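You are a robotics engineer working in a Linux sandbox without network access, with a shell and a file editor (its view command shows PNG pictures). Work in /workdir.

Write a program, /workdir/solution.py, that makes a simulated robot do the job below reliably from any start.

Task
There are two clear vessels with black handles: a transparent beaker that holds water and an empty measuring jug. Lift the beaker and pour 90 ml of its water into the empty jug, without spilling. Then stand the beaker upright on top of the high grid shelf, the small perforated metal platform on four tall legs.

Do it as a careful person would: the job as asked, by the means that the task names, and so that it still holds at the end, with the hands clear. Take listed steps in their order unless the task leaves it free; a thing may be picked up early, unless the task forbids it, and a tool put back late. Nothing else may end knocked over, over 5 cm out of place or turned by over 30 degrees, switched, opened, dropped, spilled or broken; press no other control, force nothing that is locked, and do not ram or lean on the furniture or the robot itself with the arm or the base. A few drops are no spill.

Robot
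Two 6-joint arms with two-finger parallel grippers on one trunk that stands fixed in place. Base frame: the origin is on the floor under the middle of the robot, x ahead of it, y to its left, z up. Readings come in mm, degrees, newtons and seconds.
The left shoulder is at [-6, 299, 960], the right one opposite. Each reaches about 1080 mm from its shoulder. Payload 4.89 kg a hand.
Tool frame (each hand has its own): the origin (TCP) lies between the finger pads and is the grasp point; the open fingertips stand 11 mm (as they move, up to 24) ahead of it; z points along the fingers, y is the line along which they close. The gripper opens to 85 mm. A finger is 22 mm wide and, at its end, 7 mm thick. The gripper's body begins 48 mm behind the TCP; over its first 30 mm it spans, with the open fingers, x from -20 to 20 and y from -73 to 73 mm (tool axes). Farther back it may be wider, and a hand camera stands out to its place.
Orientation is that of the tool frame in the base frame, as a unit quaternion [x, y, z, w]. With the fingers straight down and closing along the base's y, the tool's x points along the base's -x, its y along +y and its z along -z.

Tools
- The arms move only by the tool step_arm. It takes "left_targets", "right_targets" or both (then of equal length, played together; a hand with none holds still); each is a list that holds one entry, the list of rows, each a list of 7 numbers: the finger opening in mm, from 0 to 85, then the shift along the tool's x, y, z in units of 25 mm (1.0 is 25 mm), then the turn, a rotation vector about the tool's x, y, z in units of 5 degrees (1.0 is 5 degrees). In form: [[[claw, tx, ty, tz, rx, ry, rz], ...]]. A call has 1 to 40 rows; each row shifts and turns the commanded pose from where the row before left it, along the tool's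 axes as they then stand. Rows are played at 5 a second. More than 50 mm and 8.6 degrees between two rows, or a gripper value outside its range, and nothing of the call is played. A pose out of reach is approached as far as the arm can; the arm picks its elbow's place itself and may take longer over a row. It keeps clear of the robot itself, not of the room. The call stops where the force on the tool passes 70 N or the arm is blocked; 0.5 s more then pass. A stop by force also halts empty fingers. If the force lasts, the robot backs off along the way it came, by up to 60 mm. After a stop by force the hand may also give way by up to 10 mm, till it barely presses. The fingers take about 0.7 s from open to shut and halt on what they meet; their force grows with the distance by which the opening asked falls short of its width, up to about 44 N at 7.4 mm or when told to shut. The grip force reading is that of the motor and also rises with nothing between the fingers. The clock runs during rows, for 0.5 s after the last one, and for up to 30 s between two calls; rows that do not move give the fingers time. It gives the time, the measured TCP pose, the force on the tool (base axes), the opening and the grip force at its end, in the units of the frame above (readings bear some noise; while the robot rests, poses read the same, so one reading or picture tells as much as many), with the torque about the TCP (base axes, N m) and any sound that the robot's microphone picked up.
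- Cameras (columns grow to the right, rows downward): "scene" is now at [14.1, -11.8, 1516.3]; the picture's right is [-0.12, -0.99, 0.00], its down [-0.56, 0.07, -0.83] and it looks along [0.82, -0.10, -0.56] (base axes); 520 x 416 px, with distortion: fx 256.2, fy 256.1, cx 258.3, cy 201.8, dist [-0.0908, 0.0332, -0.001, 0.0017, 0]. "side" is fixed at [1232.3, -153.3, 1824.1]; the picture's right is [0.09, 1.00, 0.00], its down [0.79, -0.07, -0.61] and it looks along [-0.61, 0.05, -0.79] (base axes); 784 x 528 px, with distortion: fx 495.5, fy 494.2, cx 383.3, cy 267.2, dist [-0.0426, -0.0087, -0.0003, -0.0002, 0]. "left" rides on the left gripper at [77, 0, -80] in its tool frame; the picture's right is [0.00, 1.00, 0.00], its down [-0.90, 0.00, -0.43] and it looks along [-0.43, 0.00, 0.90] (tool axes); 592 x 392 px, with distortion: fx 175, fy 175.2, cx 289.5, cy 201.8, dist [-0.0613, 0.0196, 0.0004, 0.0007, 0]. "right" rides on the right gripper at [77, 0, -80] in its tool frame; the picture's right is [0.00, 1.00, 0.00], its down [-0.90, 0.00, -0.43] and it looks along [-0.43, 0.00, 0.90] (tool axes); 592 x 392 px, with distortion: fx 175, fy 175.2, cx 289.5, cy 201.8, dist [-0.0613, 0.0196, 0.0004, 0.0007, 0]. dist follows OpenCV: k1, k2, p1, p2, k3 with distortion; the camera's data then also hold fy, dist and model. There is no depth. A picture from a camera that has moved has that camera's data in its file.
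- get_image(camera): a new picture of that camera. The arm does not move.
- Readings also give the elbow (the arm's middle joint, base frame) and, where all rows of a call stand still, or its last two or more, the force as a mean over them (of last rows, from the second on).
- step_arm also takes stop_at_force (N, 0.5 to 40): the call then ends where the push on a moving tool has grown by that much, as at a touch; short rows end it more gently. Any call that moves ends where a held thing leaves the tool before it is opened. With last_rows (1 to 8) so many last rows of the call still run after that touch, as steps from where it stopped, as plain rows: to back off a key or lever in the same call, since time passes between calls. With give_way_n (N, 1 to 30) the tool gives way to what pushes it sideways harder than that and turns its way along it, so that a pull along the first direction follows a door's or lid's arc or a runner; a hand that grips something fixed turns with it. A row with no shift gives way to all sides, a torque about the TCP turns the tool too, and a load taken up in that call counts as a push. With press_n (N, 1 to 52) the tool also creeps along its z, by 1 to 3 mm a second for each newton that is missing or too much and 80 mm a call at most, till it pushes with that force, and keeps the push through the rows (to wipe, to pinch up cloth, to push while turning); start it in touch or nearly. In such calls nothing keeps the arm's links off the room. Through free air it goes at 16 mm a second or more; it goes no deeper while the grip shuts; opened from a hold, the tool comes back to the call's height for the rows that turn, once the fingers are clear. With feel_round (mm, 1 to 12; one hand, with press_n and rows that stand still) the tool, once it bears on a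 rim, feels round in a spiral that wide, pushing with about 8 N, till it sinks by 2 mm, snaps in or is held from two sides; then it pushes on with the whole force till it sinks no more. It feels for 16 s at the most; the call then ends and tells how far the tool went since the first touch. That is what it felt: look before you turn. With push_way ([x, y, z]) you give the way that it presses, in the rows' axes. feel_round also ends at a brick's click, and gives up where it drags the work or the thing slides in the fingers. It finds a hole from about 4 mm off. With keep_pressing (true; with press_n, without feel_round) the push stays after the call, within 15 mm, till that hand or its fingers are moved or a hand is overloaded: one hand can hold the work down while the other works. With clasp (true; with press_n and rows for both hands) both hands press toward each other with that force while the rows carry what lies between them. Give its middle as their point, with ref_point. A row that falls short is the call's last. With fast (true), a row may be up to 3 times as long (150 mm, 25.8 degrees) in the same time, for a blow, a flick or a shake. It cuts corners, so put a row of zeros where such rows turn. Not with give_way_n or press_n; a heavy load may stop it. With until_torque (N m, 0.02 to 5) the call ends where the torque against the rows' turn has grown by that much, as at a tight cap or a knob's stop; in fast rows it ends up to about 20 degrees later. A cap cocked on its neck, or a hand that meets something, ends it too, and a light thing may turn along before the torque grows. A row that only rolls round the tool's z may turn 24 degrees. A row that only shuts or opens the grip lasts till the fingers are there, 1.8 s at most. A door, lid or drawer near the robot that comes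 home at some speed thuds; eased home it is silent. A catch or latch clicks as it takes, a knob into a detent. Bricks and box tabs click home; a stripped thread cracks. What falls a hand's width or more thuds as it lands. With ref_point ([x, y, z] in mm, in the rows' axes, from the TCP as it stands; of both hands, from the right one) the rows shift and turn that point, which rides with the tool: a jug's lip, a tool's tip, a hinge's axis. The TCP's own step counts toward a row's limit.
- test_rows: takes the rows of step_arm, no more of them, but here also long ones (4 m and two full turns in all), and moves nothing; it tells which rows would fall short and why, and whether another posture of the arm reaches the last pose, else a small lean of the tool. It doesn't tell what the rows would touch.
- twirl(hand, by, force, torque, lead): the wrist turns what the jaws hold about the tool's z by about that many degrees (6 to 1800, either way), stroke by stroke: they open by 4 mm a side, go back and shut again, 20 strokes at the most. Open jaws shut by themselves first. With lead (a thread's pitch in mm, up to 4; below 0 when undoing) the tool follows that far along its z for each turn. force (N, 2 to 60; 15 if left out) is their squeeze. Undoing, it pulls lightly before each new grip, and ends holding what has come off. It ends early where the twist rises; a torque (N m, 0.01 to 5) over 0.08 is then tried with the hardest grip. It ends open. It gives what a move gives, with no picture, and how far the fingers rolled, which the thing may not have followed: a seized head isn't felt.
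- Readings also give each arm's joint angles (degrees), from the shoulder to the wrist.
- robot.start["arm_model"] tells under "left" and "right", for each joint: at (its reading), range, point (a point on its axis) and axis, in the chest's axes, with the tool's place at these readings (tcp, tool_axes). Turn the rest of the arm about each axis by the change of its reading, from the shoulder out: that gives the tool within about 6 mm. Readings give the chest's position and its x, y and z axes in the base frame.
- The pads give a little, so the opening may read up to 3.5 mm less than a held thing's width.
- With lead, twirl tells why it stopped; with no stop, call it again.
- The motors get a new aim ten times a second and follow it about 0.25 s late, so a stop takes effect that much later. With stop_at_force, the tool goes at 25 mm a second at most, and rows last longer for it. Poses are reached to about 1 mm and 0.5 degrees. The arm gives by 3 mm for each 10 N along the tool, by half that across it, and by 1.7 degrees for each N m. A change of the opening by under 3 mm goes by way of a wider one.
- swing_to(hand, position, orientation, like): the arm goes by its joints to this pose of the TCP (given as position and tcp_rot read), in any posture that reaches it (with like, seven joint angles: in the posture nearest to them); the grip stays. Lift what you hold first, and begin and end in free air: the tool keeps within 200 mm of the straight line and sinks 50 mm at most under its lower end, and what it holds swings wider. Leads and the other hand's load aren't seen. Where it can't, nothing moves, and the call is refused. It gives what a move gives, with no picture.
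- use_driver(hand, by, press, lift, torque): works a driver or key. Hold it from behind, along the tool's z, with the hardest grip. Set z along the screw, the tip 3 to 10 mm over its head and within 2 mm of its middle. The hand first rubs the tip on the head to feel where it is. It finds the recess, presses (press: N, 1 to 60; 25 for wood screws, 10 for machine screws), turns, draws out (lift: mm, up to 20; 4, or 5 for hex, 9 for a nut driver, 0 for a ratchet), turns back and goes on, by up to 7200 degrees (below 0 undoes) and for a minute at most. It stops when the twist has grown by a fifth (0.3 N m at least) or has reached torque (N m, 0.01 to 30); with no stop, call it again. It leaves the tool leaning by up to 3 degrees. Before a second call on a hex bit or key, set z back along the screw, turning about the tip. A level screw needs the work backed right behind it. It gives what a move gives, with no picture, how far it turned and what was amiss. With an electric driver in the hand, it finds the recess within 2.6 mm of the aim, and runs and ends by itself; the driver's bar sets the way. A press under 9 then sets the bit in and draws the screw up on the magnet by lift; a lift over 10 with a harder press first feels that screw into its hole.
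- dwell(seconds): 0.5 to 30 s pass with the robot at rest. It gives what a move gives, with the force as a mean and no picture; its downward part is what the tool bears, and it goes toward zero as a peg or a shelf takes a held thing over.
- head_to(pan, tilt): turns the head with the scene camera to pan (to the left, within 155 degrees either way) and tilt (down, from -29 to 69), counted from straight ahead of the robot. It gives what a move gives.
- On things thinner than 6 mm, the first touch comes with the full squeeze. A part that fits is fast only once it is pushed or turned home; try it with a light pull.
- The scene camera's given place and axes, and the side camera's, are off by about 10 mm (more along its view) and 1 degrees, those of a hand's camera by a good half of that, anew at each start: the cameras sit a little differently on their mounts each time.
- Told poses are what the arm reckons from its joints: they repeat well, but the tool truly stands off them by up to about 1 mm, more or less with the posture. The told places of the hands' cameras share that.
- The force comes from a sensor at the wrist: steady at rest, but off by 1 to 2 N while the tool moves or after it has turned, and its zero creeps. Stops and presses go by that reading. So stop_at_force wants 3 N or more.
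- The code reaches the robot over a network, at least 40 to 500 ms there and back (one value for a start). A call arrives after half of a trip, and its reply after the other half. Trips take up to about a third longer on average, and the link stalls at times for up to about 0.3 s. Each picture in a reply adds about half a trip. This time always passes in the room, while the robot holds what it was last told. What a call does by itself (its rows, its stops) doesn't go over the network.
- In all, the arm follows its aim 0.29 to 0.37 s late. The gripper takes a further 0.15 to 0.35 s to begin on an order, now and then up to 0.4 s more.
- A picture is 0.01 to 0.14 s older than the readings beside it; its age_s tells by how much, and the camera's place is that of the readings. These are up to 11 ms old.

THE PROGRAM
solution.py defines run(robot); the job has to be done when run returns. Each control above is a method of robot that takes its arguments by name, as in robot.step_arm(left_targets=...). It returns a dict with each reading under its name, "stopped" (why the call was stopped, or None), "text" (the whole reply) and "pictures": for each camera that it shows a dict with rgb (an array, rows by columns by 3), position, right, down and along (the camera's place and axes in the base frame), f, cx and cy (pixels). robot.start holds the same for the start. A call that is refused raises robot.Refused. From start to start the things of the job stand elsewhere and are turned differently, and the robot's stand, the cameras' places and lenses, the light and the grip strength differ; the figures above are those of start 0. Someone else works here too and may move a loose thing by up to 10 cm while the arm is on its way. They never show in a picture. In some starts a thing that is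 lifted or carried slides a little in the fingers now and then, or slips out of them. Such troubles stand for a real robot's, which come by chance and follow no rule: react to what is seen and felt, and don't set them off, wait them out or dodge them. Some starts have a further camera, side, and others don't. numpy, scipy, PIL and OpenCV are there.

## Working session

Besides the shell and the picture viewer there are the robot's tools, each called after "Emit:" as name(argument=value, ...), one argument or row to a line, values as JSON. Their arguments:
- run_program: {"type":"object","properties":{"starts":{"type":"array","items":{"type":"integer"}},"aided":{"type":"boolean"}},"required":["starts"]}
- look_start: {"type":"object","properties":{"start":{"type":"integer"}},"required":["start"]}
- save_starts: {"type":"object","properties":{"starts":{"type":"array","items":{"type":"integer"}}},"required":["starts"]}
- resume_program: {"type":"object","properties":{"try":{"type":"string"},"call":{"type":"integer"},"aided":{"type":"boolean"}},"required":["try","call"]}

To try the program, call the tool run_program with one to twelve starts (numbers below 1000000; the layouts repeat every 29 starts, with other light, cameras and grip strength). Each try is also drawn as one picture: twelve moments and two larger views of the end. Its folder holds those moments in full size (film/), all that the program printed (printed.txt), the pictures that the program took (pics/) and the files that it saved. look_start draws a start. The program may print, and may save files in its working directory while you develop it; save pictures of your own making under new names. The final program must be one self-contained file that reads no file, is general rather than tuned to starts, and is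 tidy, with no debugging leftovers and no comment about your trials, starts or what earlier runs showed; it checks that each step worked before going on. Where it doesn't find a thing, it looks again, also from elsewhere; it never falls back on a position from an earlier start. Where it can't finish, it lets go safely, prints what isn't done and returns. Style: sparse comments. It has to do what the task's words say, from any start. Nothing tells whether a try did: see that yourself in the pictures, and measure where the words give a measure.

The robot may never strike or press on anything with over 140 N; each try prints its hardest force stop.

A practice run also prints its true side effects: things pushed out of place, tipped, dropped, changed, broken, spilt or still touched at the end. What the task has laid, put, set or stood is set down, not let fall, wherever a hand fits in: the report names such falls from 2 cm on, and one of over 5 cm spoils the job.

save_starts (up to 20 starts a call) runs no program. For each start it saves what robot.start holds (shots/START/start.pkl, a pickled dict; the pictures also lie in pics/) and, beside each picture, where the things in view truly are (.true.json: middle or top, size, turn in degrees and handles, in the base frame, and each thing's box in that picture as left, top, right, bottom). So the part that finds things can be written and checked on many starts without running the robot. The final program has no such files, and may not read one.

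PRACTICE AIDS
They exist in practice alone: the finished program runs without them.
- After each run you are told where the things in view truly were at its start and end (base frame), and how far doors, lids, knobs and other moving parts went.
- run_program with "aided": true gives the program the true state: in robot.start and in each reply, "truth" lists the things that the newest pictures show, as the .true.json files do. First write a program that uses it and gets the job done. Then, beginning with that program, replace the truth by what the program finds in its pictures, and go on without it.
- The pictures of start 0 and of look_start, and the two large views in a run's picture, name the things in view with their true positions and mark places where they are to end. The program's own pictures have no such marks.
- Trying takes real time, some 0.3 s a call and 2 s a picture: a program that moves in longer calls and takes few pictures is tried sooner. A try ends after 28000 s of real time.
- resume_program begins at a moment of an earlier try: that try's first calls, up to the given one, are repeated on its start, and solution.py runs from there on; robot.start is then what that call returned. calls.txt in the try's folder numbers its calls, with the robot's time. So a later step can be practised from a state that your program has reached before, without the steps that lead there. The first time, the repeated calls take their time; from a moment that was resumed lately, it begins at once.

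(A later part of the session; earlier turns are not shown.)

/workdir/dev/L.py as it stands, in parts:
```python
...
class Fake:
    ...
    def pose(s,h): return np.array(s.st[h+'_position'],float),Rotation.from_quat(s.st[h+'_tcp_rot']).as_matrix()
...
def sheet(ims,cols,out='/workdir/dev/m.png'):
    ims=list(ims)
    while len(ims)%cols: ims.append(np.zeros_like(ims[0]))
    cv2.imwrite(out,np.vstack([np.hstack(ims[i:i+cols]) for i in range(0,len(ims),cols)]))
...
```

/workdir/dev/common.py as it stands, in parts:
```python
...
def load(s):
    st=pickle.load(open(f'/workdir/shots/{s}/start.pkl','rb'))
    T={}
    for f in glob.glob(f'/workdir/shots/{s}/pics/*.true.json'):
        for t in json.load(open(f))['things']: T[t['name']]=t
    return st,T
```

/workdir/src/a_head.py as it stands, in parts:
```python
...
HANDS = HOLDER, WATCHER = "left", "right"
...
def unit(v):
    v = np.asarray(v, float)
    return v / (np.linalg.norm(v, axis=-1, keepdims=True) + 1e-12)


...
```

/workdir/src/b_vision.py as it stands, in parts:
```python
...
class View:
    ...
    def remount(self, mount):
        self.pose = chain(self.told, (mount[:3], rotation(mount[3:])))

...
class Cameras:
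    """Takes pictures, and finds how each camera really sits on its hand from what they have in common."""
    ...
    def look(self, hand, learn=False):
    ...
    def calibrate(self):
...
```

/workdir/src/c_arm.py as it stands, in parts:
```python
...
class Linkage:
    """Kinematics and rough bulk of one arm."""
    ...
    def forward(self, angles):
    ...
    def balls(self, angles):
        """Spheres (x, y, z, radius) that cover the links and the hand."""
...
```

```bash
cd /workdir && for s in 0 13 3; do echo == $s; tr -d '\t' < runs/007_start$s/printed.txt | cut -c1-260; done; cat dev/L.py
```

```text
== 0
0s #0 __init__[, <<run_path>.run.<locals>.Spy object at 0x7f40afbbd940>] -> None
21s #12 calibrate[] -> None[-4.4  2.9 13.8 -0.2  0.4  0.2 -2.2  2.2 -2.5 -0.4  0.   0.2]
21s #12 find_shelf[12v, [ 775.     0.  1066.3], [375, 700, 100]] -> <[ 630.7 -402.1 1043.6] yaw 0.2 lean 0.0>
28s #12 find_vessels[12v, [775.    0.  946.3], [375, 700, 110], 0.01] -> [<[718.6 203.5 861. ] yaw 79.2 lean 0.0>, <[ 937.7 -193.8  892. ] yaw -113.2 lean 0.0>]
44s #16 calibrate[] -> None[-4.7  2.9 14.6 -0.1  0.3  0.3 -2.1  1.6 -2.  -0.4  0.   0.3]
44s #16 find_vessels[4v, [710.6 161.5 926. ], [200, 200, 90], 0.10] -> [<[718.9 203.3 860. ] yaw 79.0 lean 0.0>]
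44s #16 look_closely[, left, [710.6 161.5 861. ], -31.67] -> [<[717.7 203.9 861.5] yaw 78.9 lean 0.0>, 4v] ERR [-0.6  1.1  1.5] yaw 79.0 tilt 0
44s #16 wetness[4v, <[717.7 203.9 861.5] yaw 78.9 lean 0.0>] -> [0.18, 421.07]
60s #20 calibrate[] -> None[-4.6  2.1 15.  -0.2  0.3  0.3 -1.9  1.5 -1.8 -0.4 -0.   0.3]
60s #20 find_vessels[4v, [ 954.6 -154.5  957. ], [200, 200, 90], 0.10] -> [<[ 937.3 -192.7  892.1] yaw -113.5 lean 0.0>]
60s #20 look_closely[, left, [ 954.6 -154.5  892. ], -42.71] -> [<[ 937.3 -192.7  892.2] yaw -113.5 lean 0.0>, 4v] ERR [-1.  -0.6  1.2] yaw -113.0 tilt 0
60s #20 wetness[4v, <[ 937.3 -192.7  892.2] yaw -113.5 lean 0.0>] -> [0.81, 149.56]
66s #21 support[approach] -> 0.36
70s #22 support[approach] -> 0.39
73s #23 support[approach] -> 0.35
78s #23 approach[, <[-87.3  -3.6  68. ] yaw -117.0 lean 127.0>] -> True
83s #24 find_held[] -> [<[ 933.2 -191.   952.6] yaw -114.3 lean 0.2>, 0.18] ERR [-1.8 -1.2  1.7] yaw -113.0 tilt 0 inhand [-0.5 -0.3  5.4] moved [0.99, 0.77] w 17.6
90s #25 find_held[] -> [<[ 879.5 -152.  1043.1] yaw -112.9 lean 0.3>, 0.16] ERR [-1.9 -0.3  2.2] yaw -112.0 tilt 0 inhand [-0.9 -0.5  4.3] moved [0.81, 0.69] w 17.6
100s #26 find_held[] -> [<[ 787.2  363.8 1052.3] yaw -113.0 lean 0.2>, 0.16] ERR [-1.1 -1.3  1.3] yaw -112.0 tilt 0 inhand [-0.1 -0.3  5. ] moved [0.21, 0.35] w 17.6
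115s #30 calibrate[] -> None[-4.5  1.7 15.5 -0.2  0.3  0.2 -1.5  1.3 -0.7 -0.4 -0.   0.2]
115s #30 find_vessels[4v, [717.7 203.9 926.5], [200, 200, 90], 0.10] -> [<[718.9 203.8 859.7] yaw 79.7 lean 0.0>]
115s #30 look_closely[, right, [717.7 203.9 861.5], 43.49] -> [<[718.9 203.8 859.7] yaw 79.7 lean 0.0>, 4v] ERR [ 0.8  1.  -0.3] yaw 79.0 tilt 0
120s #31 support[set_up] -> 0.18
120s #31 set_up[, 0] -> [-113.52, 0.18]
125s #32 find_held[] -> [<[752.2 282.  999.2] yaw -113.7 lean 0.6>, 0.18] ERR [-1.1 -1.5  0.3] yaw -112.0 tilt 0 inhand [-0.7 -0.   5.2] moved [1.00, 0.54] w 17.6
125s #33 support[pour_doses] -> 0.18
125s #33 reckon[, peak 0.14 444.0ml, None, False] -> None poured 0.0 at_most 239.6
130s #34 find_held[] -> [<[ 769.   316.9 1017. ] yaw -113.0 lean 24.9>, 0.19] ERR [-1.1 -1.3  0.9] yaw -112.0 tilt 25 inhand [-0.3 -0.1  5.2] moved [0.90, 0.49] w 17.6
130s #35 support[pour_doses] -> 0.18
130s #35 reckon[, peak 0.15 458.0ml, None, False] -> None poured 0.0 at_most 239.6
134s #36 find_held[] -> [<[ 774.8  329.2 1007.5] yaw -113.1 lean 39.1>, 0.16] ERR [-1.5 -1.  -0.2] yaw -112.0 tilt 39 inhand [-0.8  0.1  5.2] moved [1.03, 0.51] w 17.6
134s #37 support[pour_doses] -> 0.18
134s #37 reckon[, peak 0.15 444.0ml, None, False] -> None poured 0.0 at_most 239.6
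146s #38 find_held[] -> [<[ 775.2  332.3 1007.4] yaw -113.3 lean 43.2>, 0.15] ERR [-1.7 -1.1 -0.3] yaw -111.0 tilt 43 inhand [-0.8 -0.1  5.5] moved [1.05, 0.45] w 17.6
146s #39 support[pour_doses] -> 0.18
146s #39 reckon[, peak 0.14 444.0ml, 194.88, False] -> None poured 0.0 at_most 194.9
158s #40 find_held[] -> [<[ 775.8  334.6 1010. ] yaw -112.9 lean 47.3>, 0.14] ERR [-1.1 -1.   0.1] yaw -111.0 tilt 47 inhand [-0.5 -0.3  5.3] moved [1.04, 0.60] w 17.6
158s #41 support[pour_doses] -> 0.17
158s #41 reckon[, peak 0.14 459.5ml, 151.76, False] -> None poured 0.0 at_most 151.8
169s #42 find_held[] -> [<[ 777.5  335.7 1012.9] yaw -112.7 lean 52.2>, 0.14] ERR [-1.1 -0.4  0.1] yaw -111.0 tilt 52 inhand [-0.5  0.   5.3] moved [1.47, 0.71] w 17.6
169s #43 support[pour_doses] -> 0.18
169s #43 reckon[, peak 0.77 45.7ml, 111.05, False] -> None poured 45.7 at_most 111.0
181s #44 find_held[] -> [<[ 776.3  335.1 1014.9] yaw -113.7 lean 54.7>, 0.14] ERR [-1.2 -1.6 -0.6] yaw -112.0 tilt 54 inhand [-1.1 -0.4  5.2] moved [1.06, 0.38] w 17.6
181s #45 support[pour_doses] -> 0.18
181s #45 reckon[, peak 0.83 72.3ml, 79.30, False] -> None poured 72.3 at_most 79.3
192s #46 find_held[] -> [<[ 775.9  334.9 1017.7] yaw -113.7 lean 57.2>, 0.15] ERR [-0.8 -0.6 -0.4] yaw -112.0 tilt 57 inhand [-0.7 -0.1  5.1] moved [0.76, 0.26] w 17.6
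192s #47 support[pour_doses] -> 0.18
192s #47 reckon[, peak 0.82 87.0ml, 62.07, False] -> None poured 87.0 at_most 62.1
204s #48 find_held[] -> [<[ 775.4  336.  1018.5] yaw -114.1 lean 57.7>, 0.15] ERR [-1.1 -1.   0. ] yaw -112.0 tilt 57 inhand [-0.6 -0.2  5.3] moved [0.63, 0.33] w 17.6
204s #49 support[pour_doses] -> 0.18
204s #49 reckon[, peak 0.83 87.0ml, 62.07, False] -> None poured 87.0 at_most 62.1
216s #50 find_held[] -> [<[ 775.7  334.8 1017.8] yaw -113.4 lean 57.4>, 0.14] ERR [-1.2 -0.7  0.5] yaw -112.0 tilt 57 inhand [-0.5  0.1  5.1] moved [0.46, 0.30] w 17.6
216s #51 support[pour_doses] -> 0.18
216s #51 reckon[, peak 0.82 93.9ml, 59.25, False] -> None poured 93.9 at_most 59.2
233s #51 follow[[[3.43, 0.33]], [0.30, 0.60, -1.60]] -> None
240s #54 find_shelf[3v, [ 630.7 -402.1 1043.6], [200, 200, 40]] -> <[ 629.3 -401.  1045.6] yaw 0.1 lean 0.0>
242s #55 find_held[] -> [<[ 787.3  363.9 1051. ] yaw -114.1 lean 0.6>, 0.16] ERR [-1.3 -0.7  0.9] yaw -113.0 tilt 1 inhand [-0.3 -0.2  5. ] moved [1.20, 0.49] w 17.6
257s #55 follow[[[3.10, 0.33]], [0.50, 0.20, -0.80]] -> None
257s #56 find_held[] -> [<[ 631.1 -401.8 1098.9] yaw -128.4 lean 0.4>, 0.19] ERR [-1.1 -0.2  0.9] yaw -127.0 tilt 0 inhand [-0.4  0.1  5.8] moved [1.25, 0.91] w 17.6
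261s #57 find_held[] -> [<[ 628.8 -401.6 1075.2] yaw -128.2 lean 0.4>, 0.19] ERR [-1.6 -0.5  1.2] yaw -126.0 tilt 0 inhand [-0.6 -0.1  6.4] moved [0.48, 0.28] w 17.6
269s #57 follow[[[4.61, 0.37]], [0.80, -0.20, 0.60]] -> stopped in row 28 (left hand): the force on the tool changed
269s #58 find_held[] -> [<[ 628.8 -401.7 1042.4] yaw -128.1 lean 0.3>, 0.18] ERR [-1.7 -1.   1.4] yaw -126.0 tilt 0 inhand [-0.4  0.   6. ] moved [0.31, 0.20] w 17.6
278s #58 let_go[] -> None
285s #61 calibrate[] -> None[-4.6  1.7 15.5 -0.2  0.3  0.2 -1.5  1.6 -0.8 -0.4 -0.   0.2]
285s #61 find_vessels[3v, [ 629.3 -401.  1110.6], [200, 200, 90], 0.10] -> [<[ 629.1 -401.  1042.5] yaw -127.0 lean 0.0>]
285s #61 look_closely[, left, [ 629.3 -401.  1045.6], -65.26] -> [<[ 629.  -400.9 1042.6] yaw -127.0 lean 0.0>, 3v] ERR [-1.7  0.7  1.6] yaw -126.0 tilt 0
The jug holds about 94 ml.

93.92407167547607 True True
== 13
0s #0 __init__[, <<run_path>.run.<locals>.Spy object at 0x7fb000db9940>] -> None
22s #12 calibrate[] -> None[  4.7  -2.1 -11.4   0.3   0.4  -0.5  -2.4   3.4 -11.1  -0.1   0.1   0.4]
22s #12 find_shelf[12v, [ 775.     0.  1070.9], [375, 700, 100]] -> <[ 633.2 -350.6 1042.1] yaw 0.2 lean 0.0>
29s #12 find_vessels[12v, [775.    0.  950.9], [375, 700, 110], 0.01] -> [<[788.9 218.8 858.4] yaw -102.9 lean 0.0>, <[ 939.6 -142.7  888.7] yaw -112.2 lean 0.0>]
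46s #16 calibrate[] -> None[  5.   -1.3 -12.8   0.3   0.4  -0.5  -2.8   3.7 -12.7  -0.1   0.1   0.5]
46s #16 find_vessels[4v, [798.5 260.5 923.4], [200, 200, 90], 0.10] -> [<[788.1 219.7 860.6] yaw -103.6 lean 0.0>]
46s #16 look_closely[, left, [798.5 260.5 858.4], -22.21] -> [<[788.1 219.7 860.7] yaw -103.6 lean 0.0>, 4v] ERR [-0.1  0.3  0.7] yaw -103.0 tilt 0
46s #16 wetness[4v, <[788.1 219.7 860.7] yaw -103.6 lean 0.0>] -> [0.11, 366.01]
62s #20 calibrate[] -> None[  4.9  -1.4 -12.3   0.3   0.4  -0.5  -2.8   5.5 -13.9   0.    0.    0.4]
62s #20 find_vessels[4v, [ 955.7 -103.2  953.7], [200, 200, 90], 0.10] -> [<[ 938.7 -141.8  891. ] yaw -113.5 lean 0.0>]
62s #20 look_closely[, left, [ 955.7 -103.2  888.7], -40.30] -> [<[ 938.6 -141.8  891. ] yaw -113.5 lean 0.0>, 4v] ERR [ 0.4  0.2 -0. ] yaw -113.0 tilt 0
62s #20 wetness[4v, <[ 938.6 -141.8  891. ] yaw -113.5 lean 0.0>] -> [0.79, 148.34]
69s #21 support[approach] -> 0.31
73s #22 support[approach] -> 0.34
76s #23 support[approach] -> 0.34
81s #23 approach[, <[-87.2  -3.3  68.3] yaw -117.0 lean 132.0>] -> True
87s #24 find_held[] -> [<[ 935.1 -138.8  950.6] yaw -114.3 lean 0.1>, 0.17] ERR [ 0.1 -0.   0.6] yaw -113.0 tilt 0 inhand [-0.3  0.8  5.4] moved [0.35, 0.70] w 17.7
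94s #25 find_held[] -> [<[ 878.3 -103.1 1041.5] yaw -114.9 lean 0.3>, 0.17] ERR [ 0.5 -0.5  0.5] yaw -114.0 tilt 0 inhand [-0.1  1.   5.5] moved [0.43, 0.73] w 17.7
103s #26 find_held[] -> [<[ 850.3  383.6 1049.2] yaw -111.4 lean 2.1>, 0.19] ERR [ 1.  -0.7  0.4] yaw -110.0 tilt 2 inhand [-0.4  0.9  6.3] moved [1.88, 1.95] w 17.7
119s #30 calibrate[] -> None[  4.8  -2.2 -11.6   0.3   0.4  -0.5  -1.8   3.8 -12.6  -0.1  -0.    0.5]
119s #30 find_vessels[4v, [788.1 219.7 925.7], [200, 200, 90], 0.10] -> []
119s #30 look_closely[, right, [788.1 219.7 860.7], 51.29] -> [None, 4v]
119s #30 set_up[, 0] -> None
129s #30 follow[[[3.40, 0.46]], [0.50, 0.20, -3.40]] -> None
131s #31 find_held[] -> [<[ 850.9  381.7 1049.7] yaw -110.9 lean 0.1>, 0.18] ERR [ 1.1 -1.1 -0.3] yaw -110.0 tilt 0 inhand [0.1 0.7 7.2] moved [0.94, 0.17] w 17.7
139s #31 follow[[[3.08, 0.45]], [-0.60, 0.50, -2.80]] -> None
147s #35 calibrate[] -> None[  4.9  -3.5 -10.8   0.2   0.4  -0.5  -1.8   3.6 -12.3  -0.1  -0.    0.5]
147s #35 find_vessels[4v, [788.1 219.7 925.7], [200, 200, 90], 0.10] -> []
147s #35 look_closely[, right, [788.1 219.7 860.7], 51.29] -> [None, 4v]
147s #35 set_up[, 0] -> None
160s #36 find_held[] -> [<[ 851.   381.7 1048.9] yaw -111.5 lean 0.2>, 0.19] ERR [ 1.3 -0.9 -2.1] yaw -110.0 tilt 0 inhand [0.7 1.1 8.3] moved [2.41, 0.15] w 17.7
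168s #36 follow[[[2.58, 0.49]], [-0.30, 0.10, -2.70]] -> None
176s #40 calibrate[] -> None[  5.   -4.8  -9.9   0.2   0.4  -0.5  -1.2   2.8 -11.8  -0.2   0.    0.5]
176s #40 find_vessels[4v, [788.1 219.7 925.7], [200, 200, 90], 0.10] -> [<[789.4 223.  858.6] yaw -104.0 lean 0.0>]
176s #40 look_closely[, right, [788.1 219.7 860.7], 41.29] -> [<[788.3 220.1 860.1] yaw -103.2 lean 0.0>, 4v] ERR [0.1 0.8 0.1] yaw -103.0 tilt 0
183s #41 support[set_up] -> 0.14
183s #41 set_up[, 1] -> [-111.12, 0.14]
187s #42 find_held[] -> [<[ 819.1  297.1 1000.3] yaw -110.8 lean 0.3>, 0.18] ERR [ 1.4 -1.4 -2.7] yaw -110.0 tilt 0 inhand [1.5 0.9 9.7] moved [1.53, 0.18] w 17.7
187s #43 support[pour_doses] -> 0.13
187s #43 reckon[, peak 0.42 458.0ml, None, False] -> None poured 0.0 at_most 238.3
192s #44 find_held[] -> [<[ 831.7  334.6 1018.7] yaw -111.4 lean 25.0>, 0.16] ERR [ 1.5 -0.1 -2.4] yaw -110.0 tilt 25 inhand [1.2 1.4 8.7] moved [1.38, 0.42] w 17.7
192s #45 support[pour_doses] -> 0.13
192s #45 reckon[, peak 0.42 456.4ml, None, False] -> None poured 0.0 at_most 238.3
196s #46 find_held[] -> [<[ 836.6  348.3 1028.9] yaw -111.3 lean 39.2>, 0.13] ERR [ 2.4  0.5 -1.9] yaw -110.0 tilt 39 inhand [1.4 1.2 8.7] moved [1.40, 0.46] w 17.7
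196s #47 support[pour_doses] -> 0.14
196s #47 reckon[, peak 0.39 458.0ml, None, False] -> None poured 0.0 at_most 238.3
208s #48 find_held[] -> [<[ 838.1  350.6 1030.5] yaw -110.5 lean 43.0>, 0.14] ERR [ 1.3  1.  -2.1] yaw -109.0 tilt 43 inhand [1.3 1.1 8.3] moved [1.29, 0.48] w 17.7
208s #49 support[pour_doses] -> 0.14
208s #49 reckon[, peak 0.39 456.4ml, 192.64, False] -> None poured 0.0 at_most 192.6
221s #50 find_held[] -> [<[ 839.1  352.3 1029.6] yaw -111.1 lean 47.5>, 0.15] ERR [ 2.5  1.  -2.4] yaw -109.0 tilt 47 inhand [1.3 0.9 9.5] moved [0.60, 0.36] w 17.7
221s #51 support[pour_doses] -> 0.14
221s #51 reckon[, peak 0.41 456.4ml, 148.45, False] -> None poured 0.0 at_most 148.5
233s #52 find_held[] -> [<[ 838.7  353.8 1030.5] yaw -111.5 lean 52.5>, 0.16] ERR [ 2.   0.8 -2.4] yaw -109.0 tilt 52 inhand [0.9 0.9 9.2] moved [0.98, 0.65] w 17.7
233s #53 support[pour_doses] -> 0.14
233s #53 reckon[, peak 0.78 49.0ml, 107.30, False] -> None poured 49.0 at_most 107.3
245s #54 find_held[] -> [<[ 838.6  354.  1031.8] yaw -111.5 lean 55.7>, 0.16] ERR [ 2.2  0.7 -2.3] yaw -109.0 tilt 55 inhand [0.8 1.2 8.7] moved [1.41, 0.67] w 17.7
245s #55 support[pour_doses] -> 0.14
245s #55 reckon[, peak 0.81 73.4ml, 81.44, False] -> None poured 73.4 at_most 81.4
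257s #56 find_held[] -> [<[ 839.   353.9 1032.2] yaw -111.6 lean 57.3>, 0.16] ERR [ 2.3  1.5 -2. ] yaw -109.0 tilt 57 inhand [0.7 1.1 9. ] moved [1.14, 0.75] w 17.7
257s #57 support[pour_doses] -> 0.14
257s #57 reckon[, peak 0.74 88.2ml, 65.50, False] -> None poured 88.2 at_most 65.5
275s #57 follow[[[2.65, 0.23]], [-0.30, -0.70, -2.20]] -> None
282s #60 find_shelf[3v, [ 633.2 -350.6 1042.1], [200, 200, 40]] -> <[ 630.7 -350.1 1044.8] yaw 0.1 lean 0.0>
285s #61 find_held[] -> [<[ 851.4  380.5 1050.8] yaw -110.9 lean 0.6>, 0.17] ERR [ 1.4 -1.7 -3.3] yaw -110.0 tilt 1 inhand [1.3 0.9 9.6] moved [0.75, 0.29] w 17.7
299s #62 find_held[] -> [<[ 627.9 -342.2 1090.6] yaw -126.6 lean 8.7>, 0.20] ERR [ 1.  -2.  -3.3] yaw -126.0 tilt 9 inhand [ 2.2  1.2 11.7] moved [10.67, 8.57] w 17.7
303s #63 find_held[] -> [<[ 629.8 -351.3 1075.6] yaw -128.0 lean 0.3>, 0.13] ERR [ 1.3 -2.6 -2.5] yaw -126.0 tilt 0 inhand [ 1.6  1.2 13.1] moved [1.04, 0.89] w 17.7
312s #63 follow[[[1.36, 0.51]], [0.30, -1.10, 1.10]] -> stopped in row 31 (left hand): the force on the tool changed
312s #64 find_held[] -> [<[ 630.7 -349.8 1038.2] yaw -126.8 lean 0.4>, 0.13] ERR [ 0.9 -1.8 -2.9] yaw -126.0 tilt 0 inhand [ 2.9  1.5 11.7] moved [1.52, 0.60] w 17.7
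321s #64 let_go[] -> None
331s #68 calibrate[] -> None[  5.   -4.7 -10.    0.2   0.4  -0.5  -1.2   3.  -11.8  -0.2   0.    0.4]
331s #68 find_vessels[4v, [ 630.7 -350.1 1109.8], [200, 200, 90], 0.10] -> [<[ 630.8 -349.5 1038.2] yaw -126.4 lean 0.0>]
331s #68 look_closely[, left, [ 630.7 -350.1 1044.8], -63.47] -> [<[ 630.8 -349.5 1038.3] yaw -126.5 lean 0.0>, 4v] ERR [ 1.9 -1.8 -2.7] yaw -126.0 tilt 0
The jug holds about 88 ml.

88.18753826030547 True True
== 3
0s #0 __init__[, <<run_path>.run.<locals>.Spy object at 0x7f53a5fb9940>] -> None
20s #12 calibrate[] -> None[-5.   5.9  4.5  0.6  0.1  0.3  0.6  0.4  2.  -0.9  0.3 -1. ]
20s #12 find_shelf[12v, [ 775.     0.  1069.2], [375, 700, 100]] -> <[ 631.6 -352.1 1044. ] yaw 0.1 lean 0.0>
26s #12 find_vessels[12v, [775.    0.  949.2], [375, 700, 110], 0.01] -> [<[749.1 274.3 861.3] yaw 179.3 lean 0.0>, <[ 939.6 -143.5  890.6] yaw -112.1 lean 0.0>]
43s #16 calibrate[] -> None[-5.   6.1  5.4  0.7  0.   0.3  1.1  0.   2.9 -0.9  0.3 -1. ]
43s #16 find_vessels[4v, [791.8 273.8 926.3], [200, 200, 90], 0.10] -> []
43s #16 look_closely[, left, [791.8 273.8 861.3], -21.30] -> [None, 4v]
56s #20 calibrate[] -> None[-5.   5.3  5.8  0.6  0.   0.3  1.  -0.4  2.8 -1.   0.3 -1. ]
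56s #20 find_vessels[4v, [791.8 273.8 926.3], [200, 200, 90], 0.10] -> [<[749.3 274.4 860.2] yaw 179.2 lean 0.0>]
56s #20 look_closely[, left, [791.8 273.8 861.3], -51.30] -> [<[749.3 274.4 860.1] yaw 179.2 lean 0.0>, 4v] ERR [-0.7  0.3  0.1] yaw 180.0 tilt 0
56s #20 wetness[4v, <[749.3 274.4 860.1] yaw 179.2 lean 0.0>] -> [0.12, 258.23]
72s #24 calibrate[] -> None[-4.7  5.2  5.7  0.6  0.   0.3  1.  -1.3  3.5 -1.   0.3 -1. ]
72s #24 find_vessels[4v, [ 955.8 -103.9  955.6], [200, 200, 90], 0.10] -> [<[ 937.8 -142.3  890.6] yaw -113.6 lean 0.0>]
72s #24 look_closely[, left, [ 955.8 -103.9  890.6], -40.33] -> [<[ 937.9 -142.3  890.5] yaw -113.5 lean 0.0>, 4v] ERR [-0.3 -0.3 -0.5] yaw -113.0 tilt 0
72s #24 wetness[4v, <[ 937.9 -142.3  890.5] yaw -113.5 lean 0.0>] -> [0.84, 148.34]
78s #25 support[approach] -> 0.29
82s #26 support[approach] -> 0.31
84s #27 support[approach] -> 0.31
89s #27 approach[, <[-87.2  -3.3  68.3] yaw -117.0 lean 132.0>] -> True
94s #28 find_held[] -> [<[ 919.2 -123.3  931.9] yaw -118.9 lean 10.2>, 0.12] ERR [ 0.1 -0.5  0.8] yaw -117.0 tilt 10 inhand [12.6  0.8 11.1] moved [28.94, 11.24] w 17.6
102s #29 find_held[] -> [<[ 878.4 -101.7 1037.9] yaw -112.0 lean 3.0>, 0.13] ERR [-0.1  0.4  0.1] yaw -110.0 tilt 3 inhand [14.3  1.  11.5] moved [3.56, 3.84] w 17.6
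112s #30 find_held[] -> [<[ 807.9  438.6 1047.4] yaw -109.4 lean 2.6>, 0.11] ERR [-0.8 -0.2 -0.3] yaw -108.0 tilt 2 inhand [14.1  0.1 10.6] moved [3.06, 2.86] w 17.2
120s #30 follow[[[2.58, 0.43]], [-0.60, -0.40, -3.00]] -> None
127s #34 calibrate[] -> None[-4.6  5.1  5.9  0.6 -0.   0.3  1.8 -1.2  4.2 -1.   0.2 -1. ]
127s #34 find_vessels[4v, [749.3 274.4 925.1], [200, 200, 90], 0.10] -> [<[749.1 275.1 860. ] yaw 179.0 lean 0.0>]
127s #34 look_closely[, right, [749.3 274.4 860.1], 55.21] -> [<[749.1 275.  860.1] yaw 179.0 lean 0.0>, 4v] ERR [-0.9  0.8  0.1] yaw 180.0 tilt 0
134s #35 support[set_up] -> 0.19
134s #35 set_up[, 0] -> [-110.46, 0.19]
138s #36 find_held[] -> [<[776.7 355.6 998.7] yaw -110.3 lean 2.2>, 0.13] ERR [-0.5 -0.5  0.8] yaw -109.0 tilt 2 inhand [14.7  0.4 10.8] moved [2.64, 2.09] w 17.2
138s #37 support[pour_doses] -> 0.20
138s #37 reckon[, peak 0.23 472.0ml, None, False] -> None poured 0.0 at_most 238.3
143s #38 find_held[] -> [<[ 793.   391.1 1003.9] yaw -110.3 lean 25.6>, 0.15] ERR [-0.6 -1.  -0.3] yaw -109.0 tilt 25 inhand [14.6  0.4 11.4] moved [0.75, 0.11] w 17.2
143s #39 support[pour_doses] -> 0.19
143s #39 reckon[, peak 0.19 472.0ml, None, False] -> None poured 0.0 at_most 238.3
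148s #40 find_held[] -> [<[797.  403.3 996.9] yaw -110.6 lean 39.0>, 0.08] ERR [-0.7 -0.4  0.2] yaw -109.0 tilt 38 inhand [14.1  0.5 11.5] moved [0.48, 0.48] w 17.2
148s #41 support[pour_doses] -> 0.19
148s #41 reckon[, peak 0.20 473.6ml, None, False] -> None poured 0.0 at_most 238.3
160s #42 find_held[] -> [<[796.1 409.  997.6] yaw -111.2 lean 44.1>, 0.10] ERR [-1.2 -0.5  0.5] yaw -109.0 tilt 44 inhand [14.9  0.4 11.9] moved [3.35, 2.51] w 17.6
160s #43 support[pour_doses] -> 0.20
160s #43 reckon[, peak 0.20 472.0ml, 192.59, True] -> None poured 0.0 at_most 238.3
163s #44 find_held[] -> [<[797.6 402.4 995.3] yaw -109.8 lean 38.6>, 0.08] ERR [-0.4 -0.8 -0.2] yaw -108.0 tilt 38 inhand [14.9  0.1 11.9] moved [0.88, 0.58] w 17.6
163s #45 support[pour_doses] -> 0.19
163s #45 reckon[, peak 0.21 473.6ml, None, False] -> None poured 0.0 at_most 238.3
175s #46 find_held[] -> [<[796.7 411.  996.4] yaw -109.7 lean 44.6>, 0.09] ERR [-0.9 -1.1 -0. ] yaw -108.0 tilt 44 inhand [17.4  0.2 12.7] moved [6.40, 3.89] w 17.6
175s #47 support[pour_doses] -> 0.20
175s #47 reckon[, peak 0.22 473.6ml, 194.22, True] -> None poured 0.0 at_most 238.3
178s #48 find_held[] -> [<[796.4 403.3 995.8] yaw -110.6 lean 38.8>, 0.09] ERR [-0.  -1.4  0.2] yaw -109.0 tilt 38 inhand [17.1  0.4 12.9] moved [0.34, 0.28] w 17.6
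178s #49 support[pour_doses] -> 0.19
178s #49 reckon[, peak 0.20 473.6ml, None, False] -> None poured 0.0 at_most 238.3
191s #50 find_held[] -> [<[797.3 406.  998.6] yaw -110.7 lean 42.9>, 0.08] ERR [-0.4 -0.9  0.1] yaw -109.0 tilt 42 inhand [17.2  0.7 13. ] moved [0.51, 0.48] w 17.6
191s #51 support[pour_doses] -> 0.20
191s #51 reckon[, peak 0.21 473.6ml, 195.89, False] -> None poured 0.0 at_most 195.9
202s #52 find_held[] -> [<[ 799.3  407.7 1002. ] yaw -110.3 lean 47.0>, 0.09] ERR [-0.  -1.2 -0.8] yaw -108.0 tilt 47 inhand [17.1  0.6 13.2] moved [0.68, 0.08] w 17.6
202s #53 support[pour_doses] -> 0.19
202s #53 reckon[, peak 0.22 472.0ml, 153.85, False] -> None poured 0.0 at_most 153.8
214s #54 find_held[] -> [<[ 799.3  409.  1006.4] yaw -109.8 lean 51.7>, 0.09] ERR [-1.  -1.6 -0.1] yaw -108.0 tilt 51 inhand [16.9  0.3 12.4] moved [0.57, 0.29] w 17.6
214s #55 support[pour_doses] -> 0.20
214s #55 reckon[, peak 0.69 37.0ml, 112.30, False] -> None poured 37.0 at_most 112.3
227s #56 find_held[] -> [<[ 800.8  413.  1007.7] yaw -111.2 lean 56.8>, 0.09] ERR [-0.8 -1.4 -1.2] yaw -109.0 tilt 56 inhand [19.3  0.1 16.4] moved [4.03, 1.59] w 17.6
227s #57 support[pour_doses] -> 0.20
227s #57 reckon[, peak 0.73 80.2ml, 72.22, True] -> None poured 80.2 at_most 69.1
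230s #58 find_held[] -> [<[ 798.5  409.6 1011. ] yaw -110.6 lean 56.0>, 0.09] ERR [-1.  -0.9 -0.3] yaw -108.0 tilt 56 inhand [19.5  0.6 16.2] moved [0.49, 0.17] w 17.6
230s #59 support[pour_doses] -> 0.19
230s #59 reckon[, peak 0.73 80.2ml, None, False] -> None poured 80.2 at_most 69.1
241s #60 find_held[] -> [<[ 798.5  410.5 1012.6] yaw -110.5 lean 57.8>, 0.08] ERR [-0.4 -0.2  0. ] yaw -108.0 tilt 57 inhand [19.8  0.3 16.1] moved [0.37, 0.19] w 17.6
241s #61 support[pour_doses] -> 0.19
241s #61 reckon[, peak 0.74 88.2ml, 62.02, False] -> None poured 88.2 at_most 62.0
250s #61 follow[[[94.66, 5.22]], [5.70, -11.30, 6.80]] -> stopped in row 6 (left hand): the force on the tool passed i
Stopped: stopped in row 6 (left hand): the force on the tool passed i
253s #61 follow[[[3.18, 0.76]], [-0.10, -0.60, -1.90]] -> None
261s #62 find_held[] -> [<[ 784.5  364.8 1012.7] yaw -107.2 lean 4.2>, 0.11] ERR [ 0.2 -0.3 -0.1] yaw -105.0 tilt 4 inhand [22.6  0.8 17.5] moved [7.12, 4.20] w 17.6
Stopped: there is no free way for the left arm
The jug holds about 88 ml.
Not done: standing the beaker on the shelf.

88.18753826030547 True False
# dev loader: sources + logged runs
import pickle,glob,os,sys,time
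for f in sorted(glob.glob('/workdir/src/*.py')): exec(compile(open(f).read(),f,'exec'))
np.set_printoptions(precision=2,suppress=True,linewidth=200)
class Fake:
    def __init__(s): s.robot=s
    def get_image(s,camera): return s.r
    def pose(s,h): return np.array(s.st[h+'_position'],float),Rotation.from_quat(s.st[h+'_tcp_rot']).as_matrix()
    def width(s,h): return s.st[h+'_width']
def true_pose(t):
    R=turn(UP,t['yaw']); return np.array(t['centre'])+R@[12,0,-55],R
LEARN=('pre150','pre100','pre50','w0','w1','w2','w3','e0','e2','b130','b55')
def load(run,learn=lambda t:t[0]=='s' or t in LEARN,cache=True):
    F=Fake(); C=Cameras(F); V=[]; cf=f'/workdir/dev/cache/{run}.npy'
    have=cache and os.path.exists(cf)
    for tag,cam,r,st in pickle.load(open(f'/workdir/runs/{run}/log.pkl','rb')):
        F.r,F.st=r,st; v=C.look(cam,learn(tag) and not have); v.tag=tag; v.st=st; v.truth={t['name']:t for t in r.get('truth',[])}; V.append(v)
    if have: C.mounts=np.load(cf)
    else:
        C.calibrate()
        if cache: os.makedirs('/workdir/dev/cache',exist_ok=True); np.save(cf,C.mounts)
    for v in V: v.remount(C.mounts[HANDS.index(v.hand)])
    return V,C
def pick(V,tags,hand=None): return [v for t in tags.split(',') for v in V if v.tag==t and (hand is None or v.hand[0]==hand)]
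def err(p,t): return np.r_[p[0]-t[0],rotation_vector(t[1].T@p[1])].round(1)
def draw(v,pose,outline,size=420,extra=(),pad=15):
    S=outline(placed(inverse(pose),v.pose[0])); P=np.vstack([s[2] for s in S]+([around(42,np.arange(0,360,30),0)] if outline is vessel_outline else []))
    uv=v.project(placed(pose,P)); c=(uv.min(0)+uv.max(0))/2; h=min(250,(uv.max(0)-uv.min(0)).max()/2+pad); k=size/(2*h)
    M=np.float32([[-k,0,size/2+k*c[0]],[0,-k,size/2+k*c[1]]])
    im=cv2.warpAffine(np.ascontiguousarray(v.rgb[...,::-1]),M,(size,size),flags=cv2.INTER_CUBIC)
    for col,P in [({'dark':(0,255,0),'line':(255,0,0),'red':(255,255,0),'grey':(0,0,255)}.get(s[0],(255,0,255)),s[2][s[4]>0]) for s in S]+[((255,0,255),e) for e in extra]:
        W=placed(pose,P)
        if len(W):
            for q in v.project(W)[v.shows(W)]: cv2.circle(im,tuple(int(x*16) for x in M@np.r_[q,1]),16,col,-1,cv2.LINE_AA,4)
    cv2.putText(im,v.hand[0]+' '+v.tag,(3,13),0,.45,(0,255,255),1)
    return im
def sheet(ims,cols,out='/workdir/dev/m.png'):
    ims=list(ims)
    while len(ims)%cols: ims.append(np.zeros_like(ims[0]))
    cv2.imwrite(out,np.vstack([np.hstack(ims[i:i+cols]) for i in range(0,len(ims),cols)]))
RUNS=['006_start%d'%s for s in (0,1,3,5,11,13)]
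BEAKER,JUG,SHELF='transparent beaker','cloudy measuring jug','high grid shelf'
def sup(*a): return [round(float(support(*a,k)),2) for k in (None,'dark','line','red')]
def plot(x,curves,title='',w=300,h=170,lim=1):
    im=np.full((h,w,3),255,np.uint8); fx=lambda t:(t-x[0])/(x[-1]-x[0])*w
    for g in range(0,200,10): cv2.line(im,(int(fx(g)),0),(int(fx(g)),h),(200,200,200))
    cv2.line(im,(0,h//2),(w,h//2),(200,200,200)); cv2.rectangle(im,(0,0),(w,h),(0,0,0))
    for c,col in zip(curves,[(255,0,0),(0,0,255),(200,200,0),(0,160,255),(0,0,0)]):
        cv2.polylines(im,[np.int32(np.c_[fx(x),h/2*(1-c/lim)]*16)],False,col,1,cv2.LINE_AA,4)
    cv2.putText(im,title,(3,12),0,.4,(0,0,0)); return im
```

```bash
cd /workdir && ls runs/007_start3 runs/007_start3/film; ls runs/007_start3/pics | tail -12; tail -22 runs/007_start3/calls.txt | cut -c1-400; cat dev/mont.py; cat dev/common.py
```

```text
runs/007_start3:
calls.txt
film
film.png
log.pkl
pics
printed.txt
solution.py

runs/007_start3/film:
00_0s.png
01_20s.png
02_36s.png
03_56s.png
04_78s.png
05_99s.png
06_120s.png
07_143s.png
08_171s.png
09_201s.png
10_225s.png
11_261s.png
146_right.json
146_right.png
148_left.json
148_left.png
149_right.json
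149_right.png
155_left.json
155_left.png
156_right.json
156_right.png
163_left.json
163_left.png
113 216.5 s get_image
114 219.5 s step_arm
115 223.0 s dwell
116 225.1 s step_arm
117 226.7 s dwell
118 226.7 s get_image
119 227.9 s get_image
120 229.7 s step_arm
121 229.7 s get_image
122 231.0 s get_image
123 233.8 s step_arm
124 237.4 s dwell
125 239.5 s step_arm
126 241.0 s dwell
127 241.1 s get_image
128 242.6 s get_image
129 248.2 s step_arm
130 250.0 s step_arm
131 251.6 s dwell
132 253.4 s step_arm
133 260.7 s step_arm
134 260.8 s get_image
import sys,cv2,numpy as np,glob,os
def mont(files,out='/workdir/dev/m.png',cols=3,scale=1.0,flip=True):
    ims=[]
    for f in files:
        im=cv2.imread(f) if isinstance(f,str) else f
        if isinstance(f,str) and flip and ('left' in f or 'right' in f): im=im[::-1,::-1]
        im=cv2.resize(im,(int(592*scale),int(392*scale)),interpolation=cv2.INTER_CUBIC)
        if isinstance(f,str): cv2.putText(im,os.path.basename(f),(5,15),0,0.5,(0,255,255),1)
        ims.append(im)
    while len(ims)%cols: ims.append(np.zeros_like(ims[0]))
    cv2.imwrite(out,np.vstack([np.hstack(ims[i:i+cols]) for i in range(0,len(ims),cols)]))
if __name__=='__main__':
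    mont(sys.argv[4:],sys.argv[1],int(sys.argv[2]),float(sys.argv[3]))
import pickle, json, glob, numpy as np, os
def load(s):
    st=pickle.load(open(f'/workdir/shots/{s}/start.pkl','rb'))
    T={}
    for f in glob.glob(f'/workdir/shots/{s}/pics/*.true.json'):
        for t in json.load(open(f))['things']: T[t['name']]=t
    return st,T
```

View /workdir/runs/007_start3/film/11_261s.png

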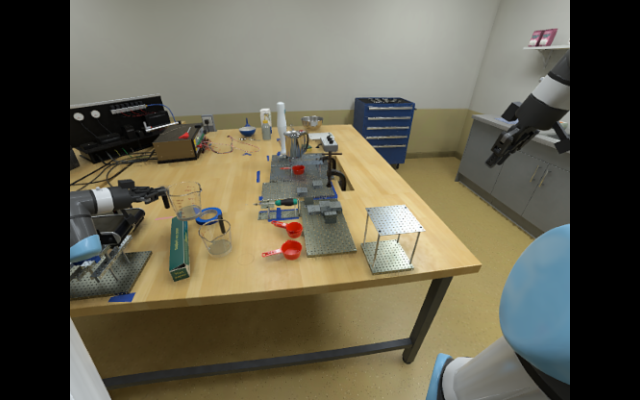

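View /workdir/runs/007_start3/film/10_225s.png

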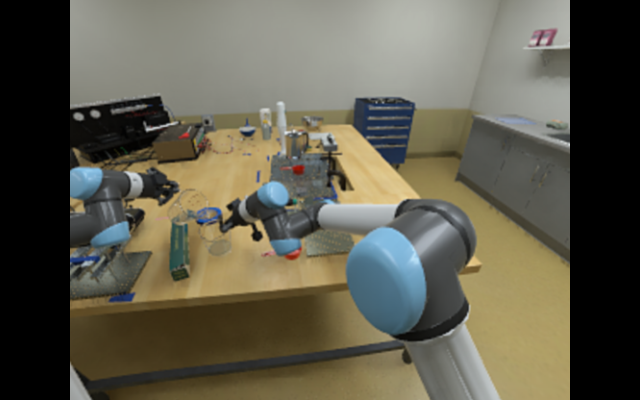

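```bash
cd /workdir && python3 - <<'E'
import sys; sys.path.insert(0,'dev')
from common import *
for s in (3,0):
    st,T=load(s)
    for n,t in T.items(): print(s,n,{k:v for k,v in t.items() if k not in('name','box')})
    print(list(st['pictures']))
E
ls shots/3/pics
```

```text
3 transparent beaker {'centre': [943.0, -131.0, 946.0], 'size': [169.0, 113.0, 110.0], 'yaw': -113.0, 'tilt': 0, 'foot_top_z': [891.0, 1001.0], 'handles': [[971.0, -63.0, 959.0]]}
3 cloudy measuring jug {'centre': [762.0, 274.0, 915.0], 'size': [169.0, 113.0, 110.0], 'yaw': 180.0, 'tilt': 0, 'foot_top_z': [860.0, 970.0], 'handles': [[836.0, 273.0, 928.0]]}
3 high grid shelf {'top': [631.0, -352.0, 1041.0], 'size': [152.0, 152.0], 'yaw': 0.0}
['scene', 'right', 'left', 'side']
0 transparent beaker {'centre': [943.0, -181.0, 946.0], 'size': [169.0, 113.0, 110.0], 'yaw': -113.0, 'tilt': 0, 'foot_top_z': [891.0, 1001.0], 'handles': [[971.0, -113.0, 959.0]]}
0 cloudy measuring jug {'centre': [716.0, 191.0, 915.0], 'size': [169.0, 113.0, 110.0], 'yaw': 79.0, 'tilt': 0, 'foot_top_z': [860.0, 970.0], 'handles': [[703.0, 119.0, 928.0]]}
0 high grid shelf {'top': [631.0, -402.0, 1041.0], 'size': [152.0, 152.0], 'yaw': 0.0}
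['scene', 'right', 'left', 'side']
000_left.json
000_left.png
000_left.true.json
000_right.json
000_right.png
000_right.true.json
000_scene.json
000_scene.png
000_scene.true.json
000_side.json
000_side.png
000_side.true.json
```

```bash
cd /workdir && python3 - <<'E'
import sys; sys.path.insert(0,'dev')
import common
from L import *
st,T=common.load(3)
lk=Linkage(st,'left')
a=np.array([-31,28,98,171,23,-43.])
tool,P,A=lk.forward(a)
print(tool,P); B=lk.balls(a); print(B)
E
python3 -c "
import cv2
im=cv2.imread('/workdir/shots/3/pics/000_side.png'); cv2.imwrite('/workdir/dev/m.png',cv2.resize(im,None,fx=2,fy=2,interpolation=cv2.INTER_CUBIC))"
```

```text
(array([ 804.61,  451.21, 1108.81]), array([[-0.2 ,  0.67,  0.71],
       [ 0.19,  0.74, -0.65],
       [-0.96,  0.01, -0.28]])) [[  60.    420.1   960.1 ]
 [ 131.07  301.85  960.1 ]
 [ 234.69  516.89 1335.35]
 [ 506.51  680.15 1104.96]
 [ 571.89  571.36 1104.99]
 [ 703.58  543.1  1148.06]]
[[ 131.07  301.85  960.1    62.  ]
 [ 144.51  309.29  988.97   62.  ]
 [ 157.94  316.74 1017.83   62.  ]
 [ 171.38  324.19 1046.7    62.  ]
 [ 184.82  331.63 1075.56   62.  ]
 [ 198.26  339.08 1104.43   62.  ]
 [ 211.7   346.52 1133.29   62.  ]
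 [ 225.13  353.97 1162.16   62.  ]
 [ 238.57  361.41 1191.02   62.  ]
 [ 252.01  368.86 1219.89   62.  ]
 [ 265.45  376.31 1248.75   62.  ]
 [ 278.89  383.75 1277.62   62.  ]
 [ 292.32  391.2  1306.49   62.  ]
 [ 305.76  398.64 1335.35   62.  ]
 [ 234.69  516.89 1335.35   65.  ]
 [ 252.46  487.33 1335.35   65.  ]
 [ 270.23  457.77 1335.35   65.  ]
 [ 287.99  428.2  1335.35   65.  ]
 [ 305.76  398.64 1335.35   65.  ]
 [ 234.69  516.89 1335.35   50.  ]
 [ 257.35  530.5  1316.15   50.  ]
 [ 280.    544.1  1296.95   50.  ]
 [ 302.65  557.71 1277.75   50.  ]
 [ 325.3   571.31 1258.56   50.  ]
 [ 347.95  584.92 1239.36   50.  ]
 [ 370.6   598.52 1220.16   50.  ]
 [ 393.26  612.12 1200.96   50.  ]
 [ 415.91  625.73 1181.76   50.  ]
 [ 438.56  639.33 1162.56   50.  ]
 [ 461.21  652.94 1143.36   50.  ]
 [ 483.86  666.54 1124.16   50.  ]
 [ 506.51  680.15 1104.96   50.  ]
 [ 493.64  701.57 1104.96   48.  ]
 [ 509.29  675.53 1104.97   48.  ]
 [ 524.94  649.49 1104.97   48.  ]
 [ 540.59  623.45 1104.98   48.  ]
 [ 556.24  597.41 1104.98   48.  ]
 [ 571.89  571.36 1104.99   48.  ]
 [ 556.72  562.28 1087.32   48.  ]
 [ 575.68  573.63 1109.4    48.  ]
 [ 594.64  584.99 1131.48   48.  ]
 [ 613.6   596.35 1153.57   48.  ]
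 [ 632.55  607.71 1175.65   48.  ]
 [ 616.2   622.58 1182.     46.  ]
 [ 639.66  601.24 1172.89   46.  ]
 [ 663.13  579.9  1163.77   46.  ]
 [ 686.59  558.56 1154.66   46.  ]
 [ 710.05  537.22 1145.54   46.  ]
 [ 733.51  515.88 1136.43   46.  ]
 [ 728.83  520.91 1058.28   28.  ]
 [ 753.15  497.57 1175.53   28.  ]
 [ 795.85  520.   1124.32   30.  ]
 [ 735.16  453.55 1123.68   30.  ]
 [ 812.57  491.28 1115.13   18.  ]
 [ 765.36  439.59 1114.63   18.  ]
 [ 820.41  457.11 1106.7    16.  ]
 [ 800.18  434.96 1106.49   16.  ]]
```

View /workdir/dev/m.png

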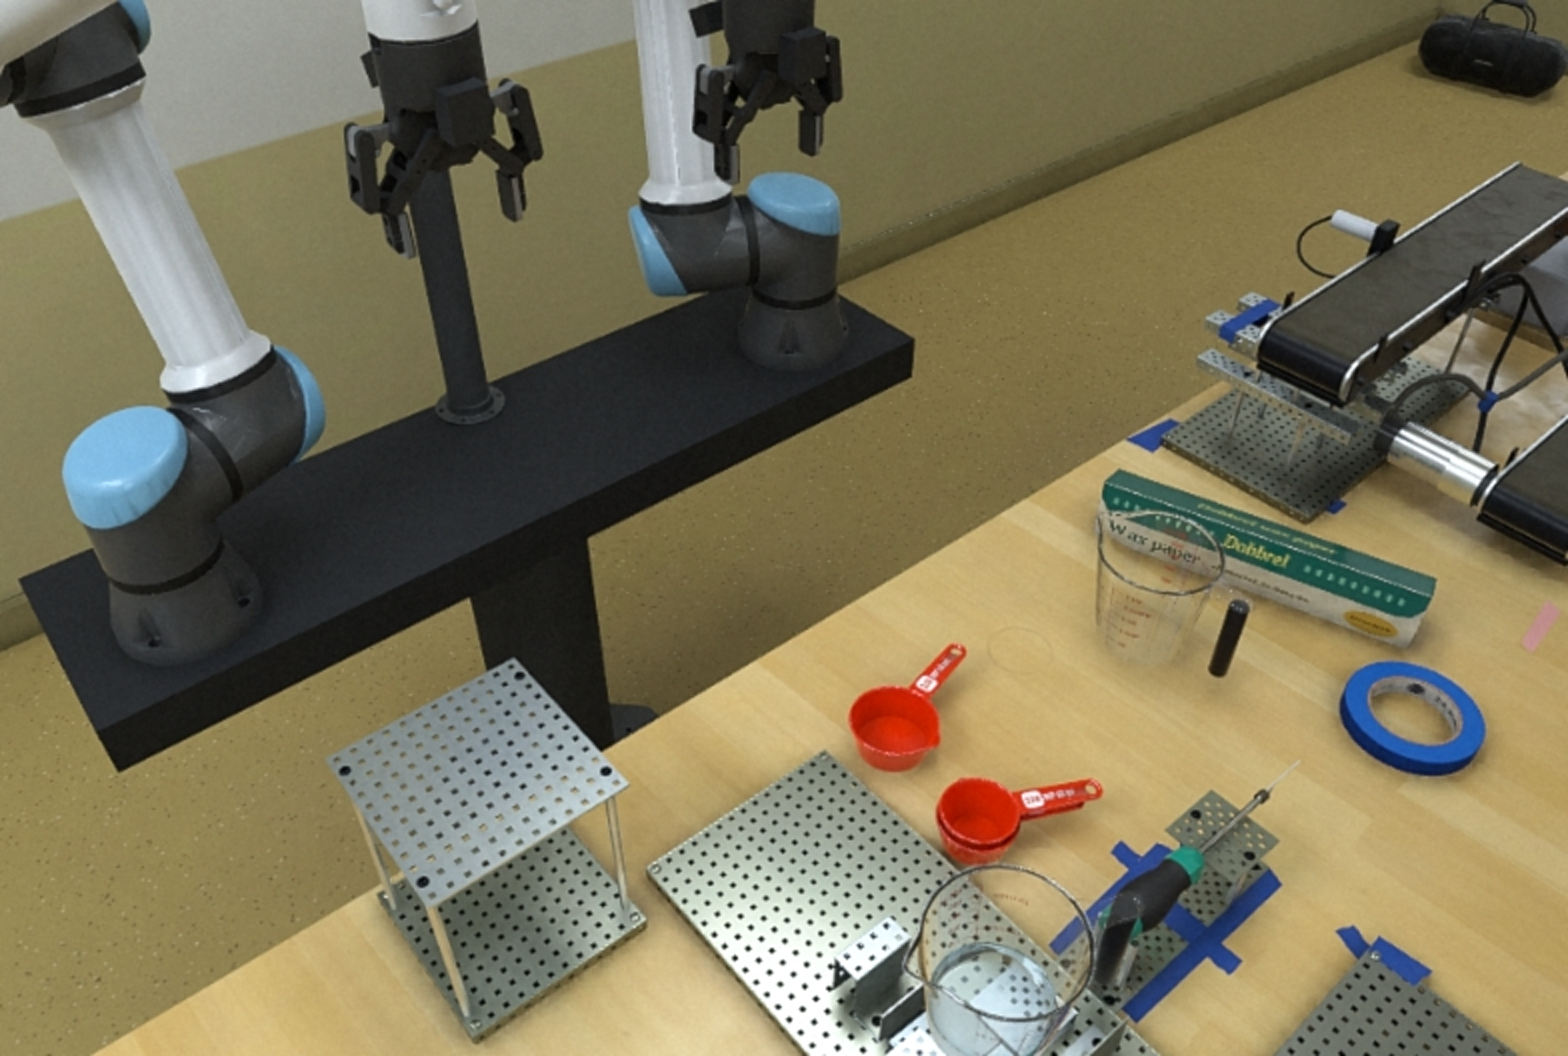

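```bash
cd /workdir && cat >> dev/L.py <<'E'
def load2(run,upto=10**9):
    F=Fake(); C=Cameras(F); V=[]
    for tag,cam,r,st in pickle.load(open(f'/workdir/runs/{run}/log.pkl','rb')):
        F.r,F.st=r,st; v=C.look(cam,st['learn'] and len(V)<upto); v.tag=tag; v.st=st; v.job=st['job']; v.truth={t['name']:t for t in r.get('truth',[])}; V.append(v)
    C.calibrate()
    for v in V: v.remount(C.mounts[HANDS.index(v.hand)])
    return V,C
def cloud(C,tol=1.5):
    out=[]
    for a, b, rays_a, rays_b in C.pairs:
        rays_a, rays_b, base = rays_a @ a.pose[1].T, rays_b @ b.pose[1].T, b.pose[0] - a.pose[0]
        normal = np.cross(rays_a, rays_b)
        reach = (np.cross(base, rays_b) * normal).sum(1) / (normal ** 2).sum(1)
        good = (np.abs(unit(normal) @ base) < tol) & (reach > 150) & (reach < 700)&(np.linalg.norm(normal,axis=1)>0.15)
        out.append((a.pose[0]+reach[:,None]*rays_a)[good])
    return np.vstack(out)
E
cat > dev/t1.py <<'E'
from L import *
ims=[]
for run in ('007_start3','007_start0'):
    V,C=load2(run,24)
    P=cloud(C); print(len(P))
    im=np.full((800,1600,3),255,np.uint8)
    for x in range(400,1200,100): cv2.line(im,(0,1200-x),(1600,1200-x),(220,220,220)); cv2.putText(im,str(x),(0,1200-x),0,.4,(0,0,0))
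    for y in range(-600,1000,100): cv2.line(im,(1000-y,0),(1000-y,800),(220,220,220)); cv2.putText(im,str(y),(1000-y,12),0,.4,(0,0,0))
    for p in P[np.argsort(P[:,2])]:
        if p[2]<840: continue
        c=cv2.applyColorMap(np.uint8([[np.clip((p[2]-860)/200*255,0,255)]]),cv2.COLORMAP_JET)[0,0].tolist()
        cv2.circle(im,(int(1000-p[1]),int(1200-p[0])),2,c,-1)
    ims.append(im)
    Q=P[(P[:,1]>480)&(P[:,2]>940)&(P[:,0]<1000)]; print(Q[np.argsort(-Q[:,2])][:25].round())
sheet(ims,1)
E
cd dev && python3 t1.py
```

```text
382
[]
280
[[892. 621. 946.]]
```

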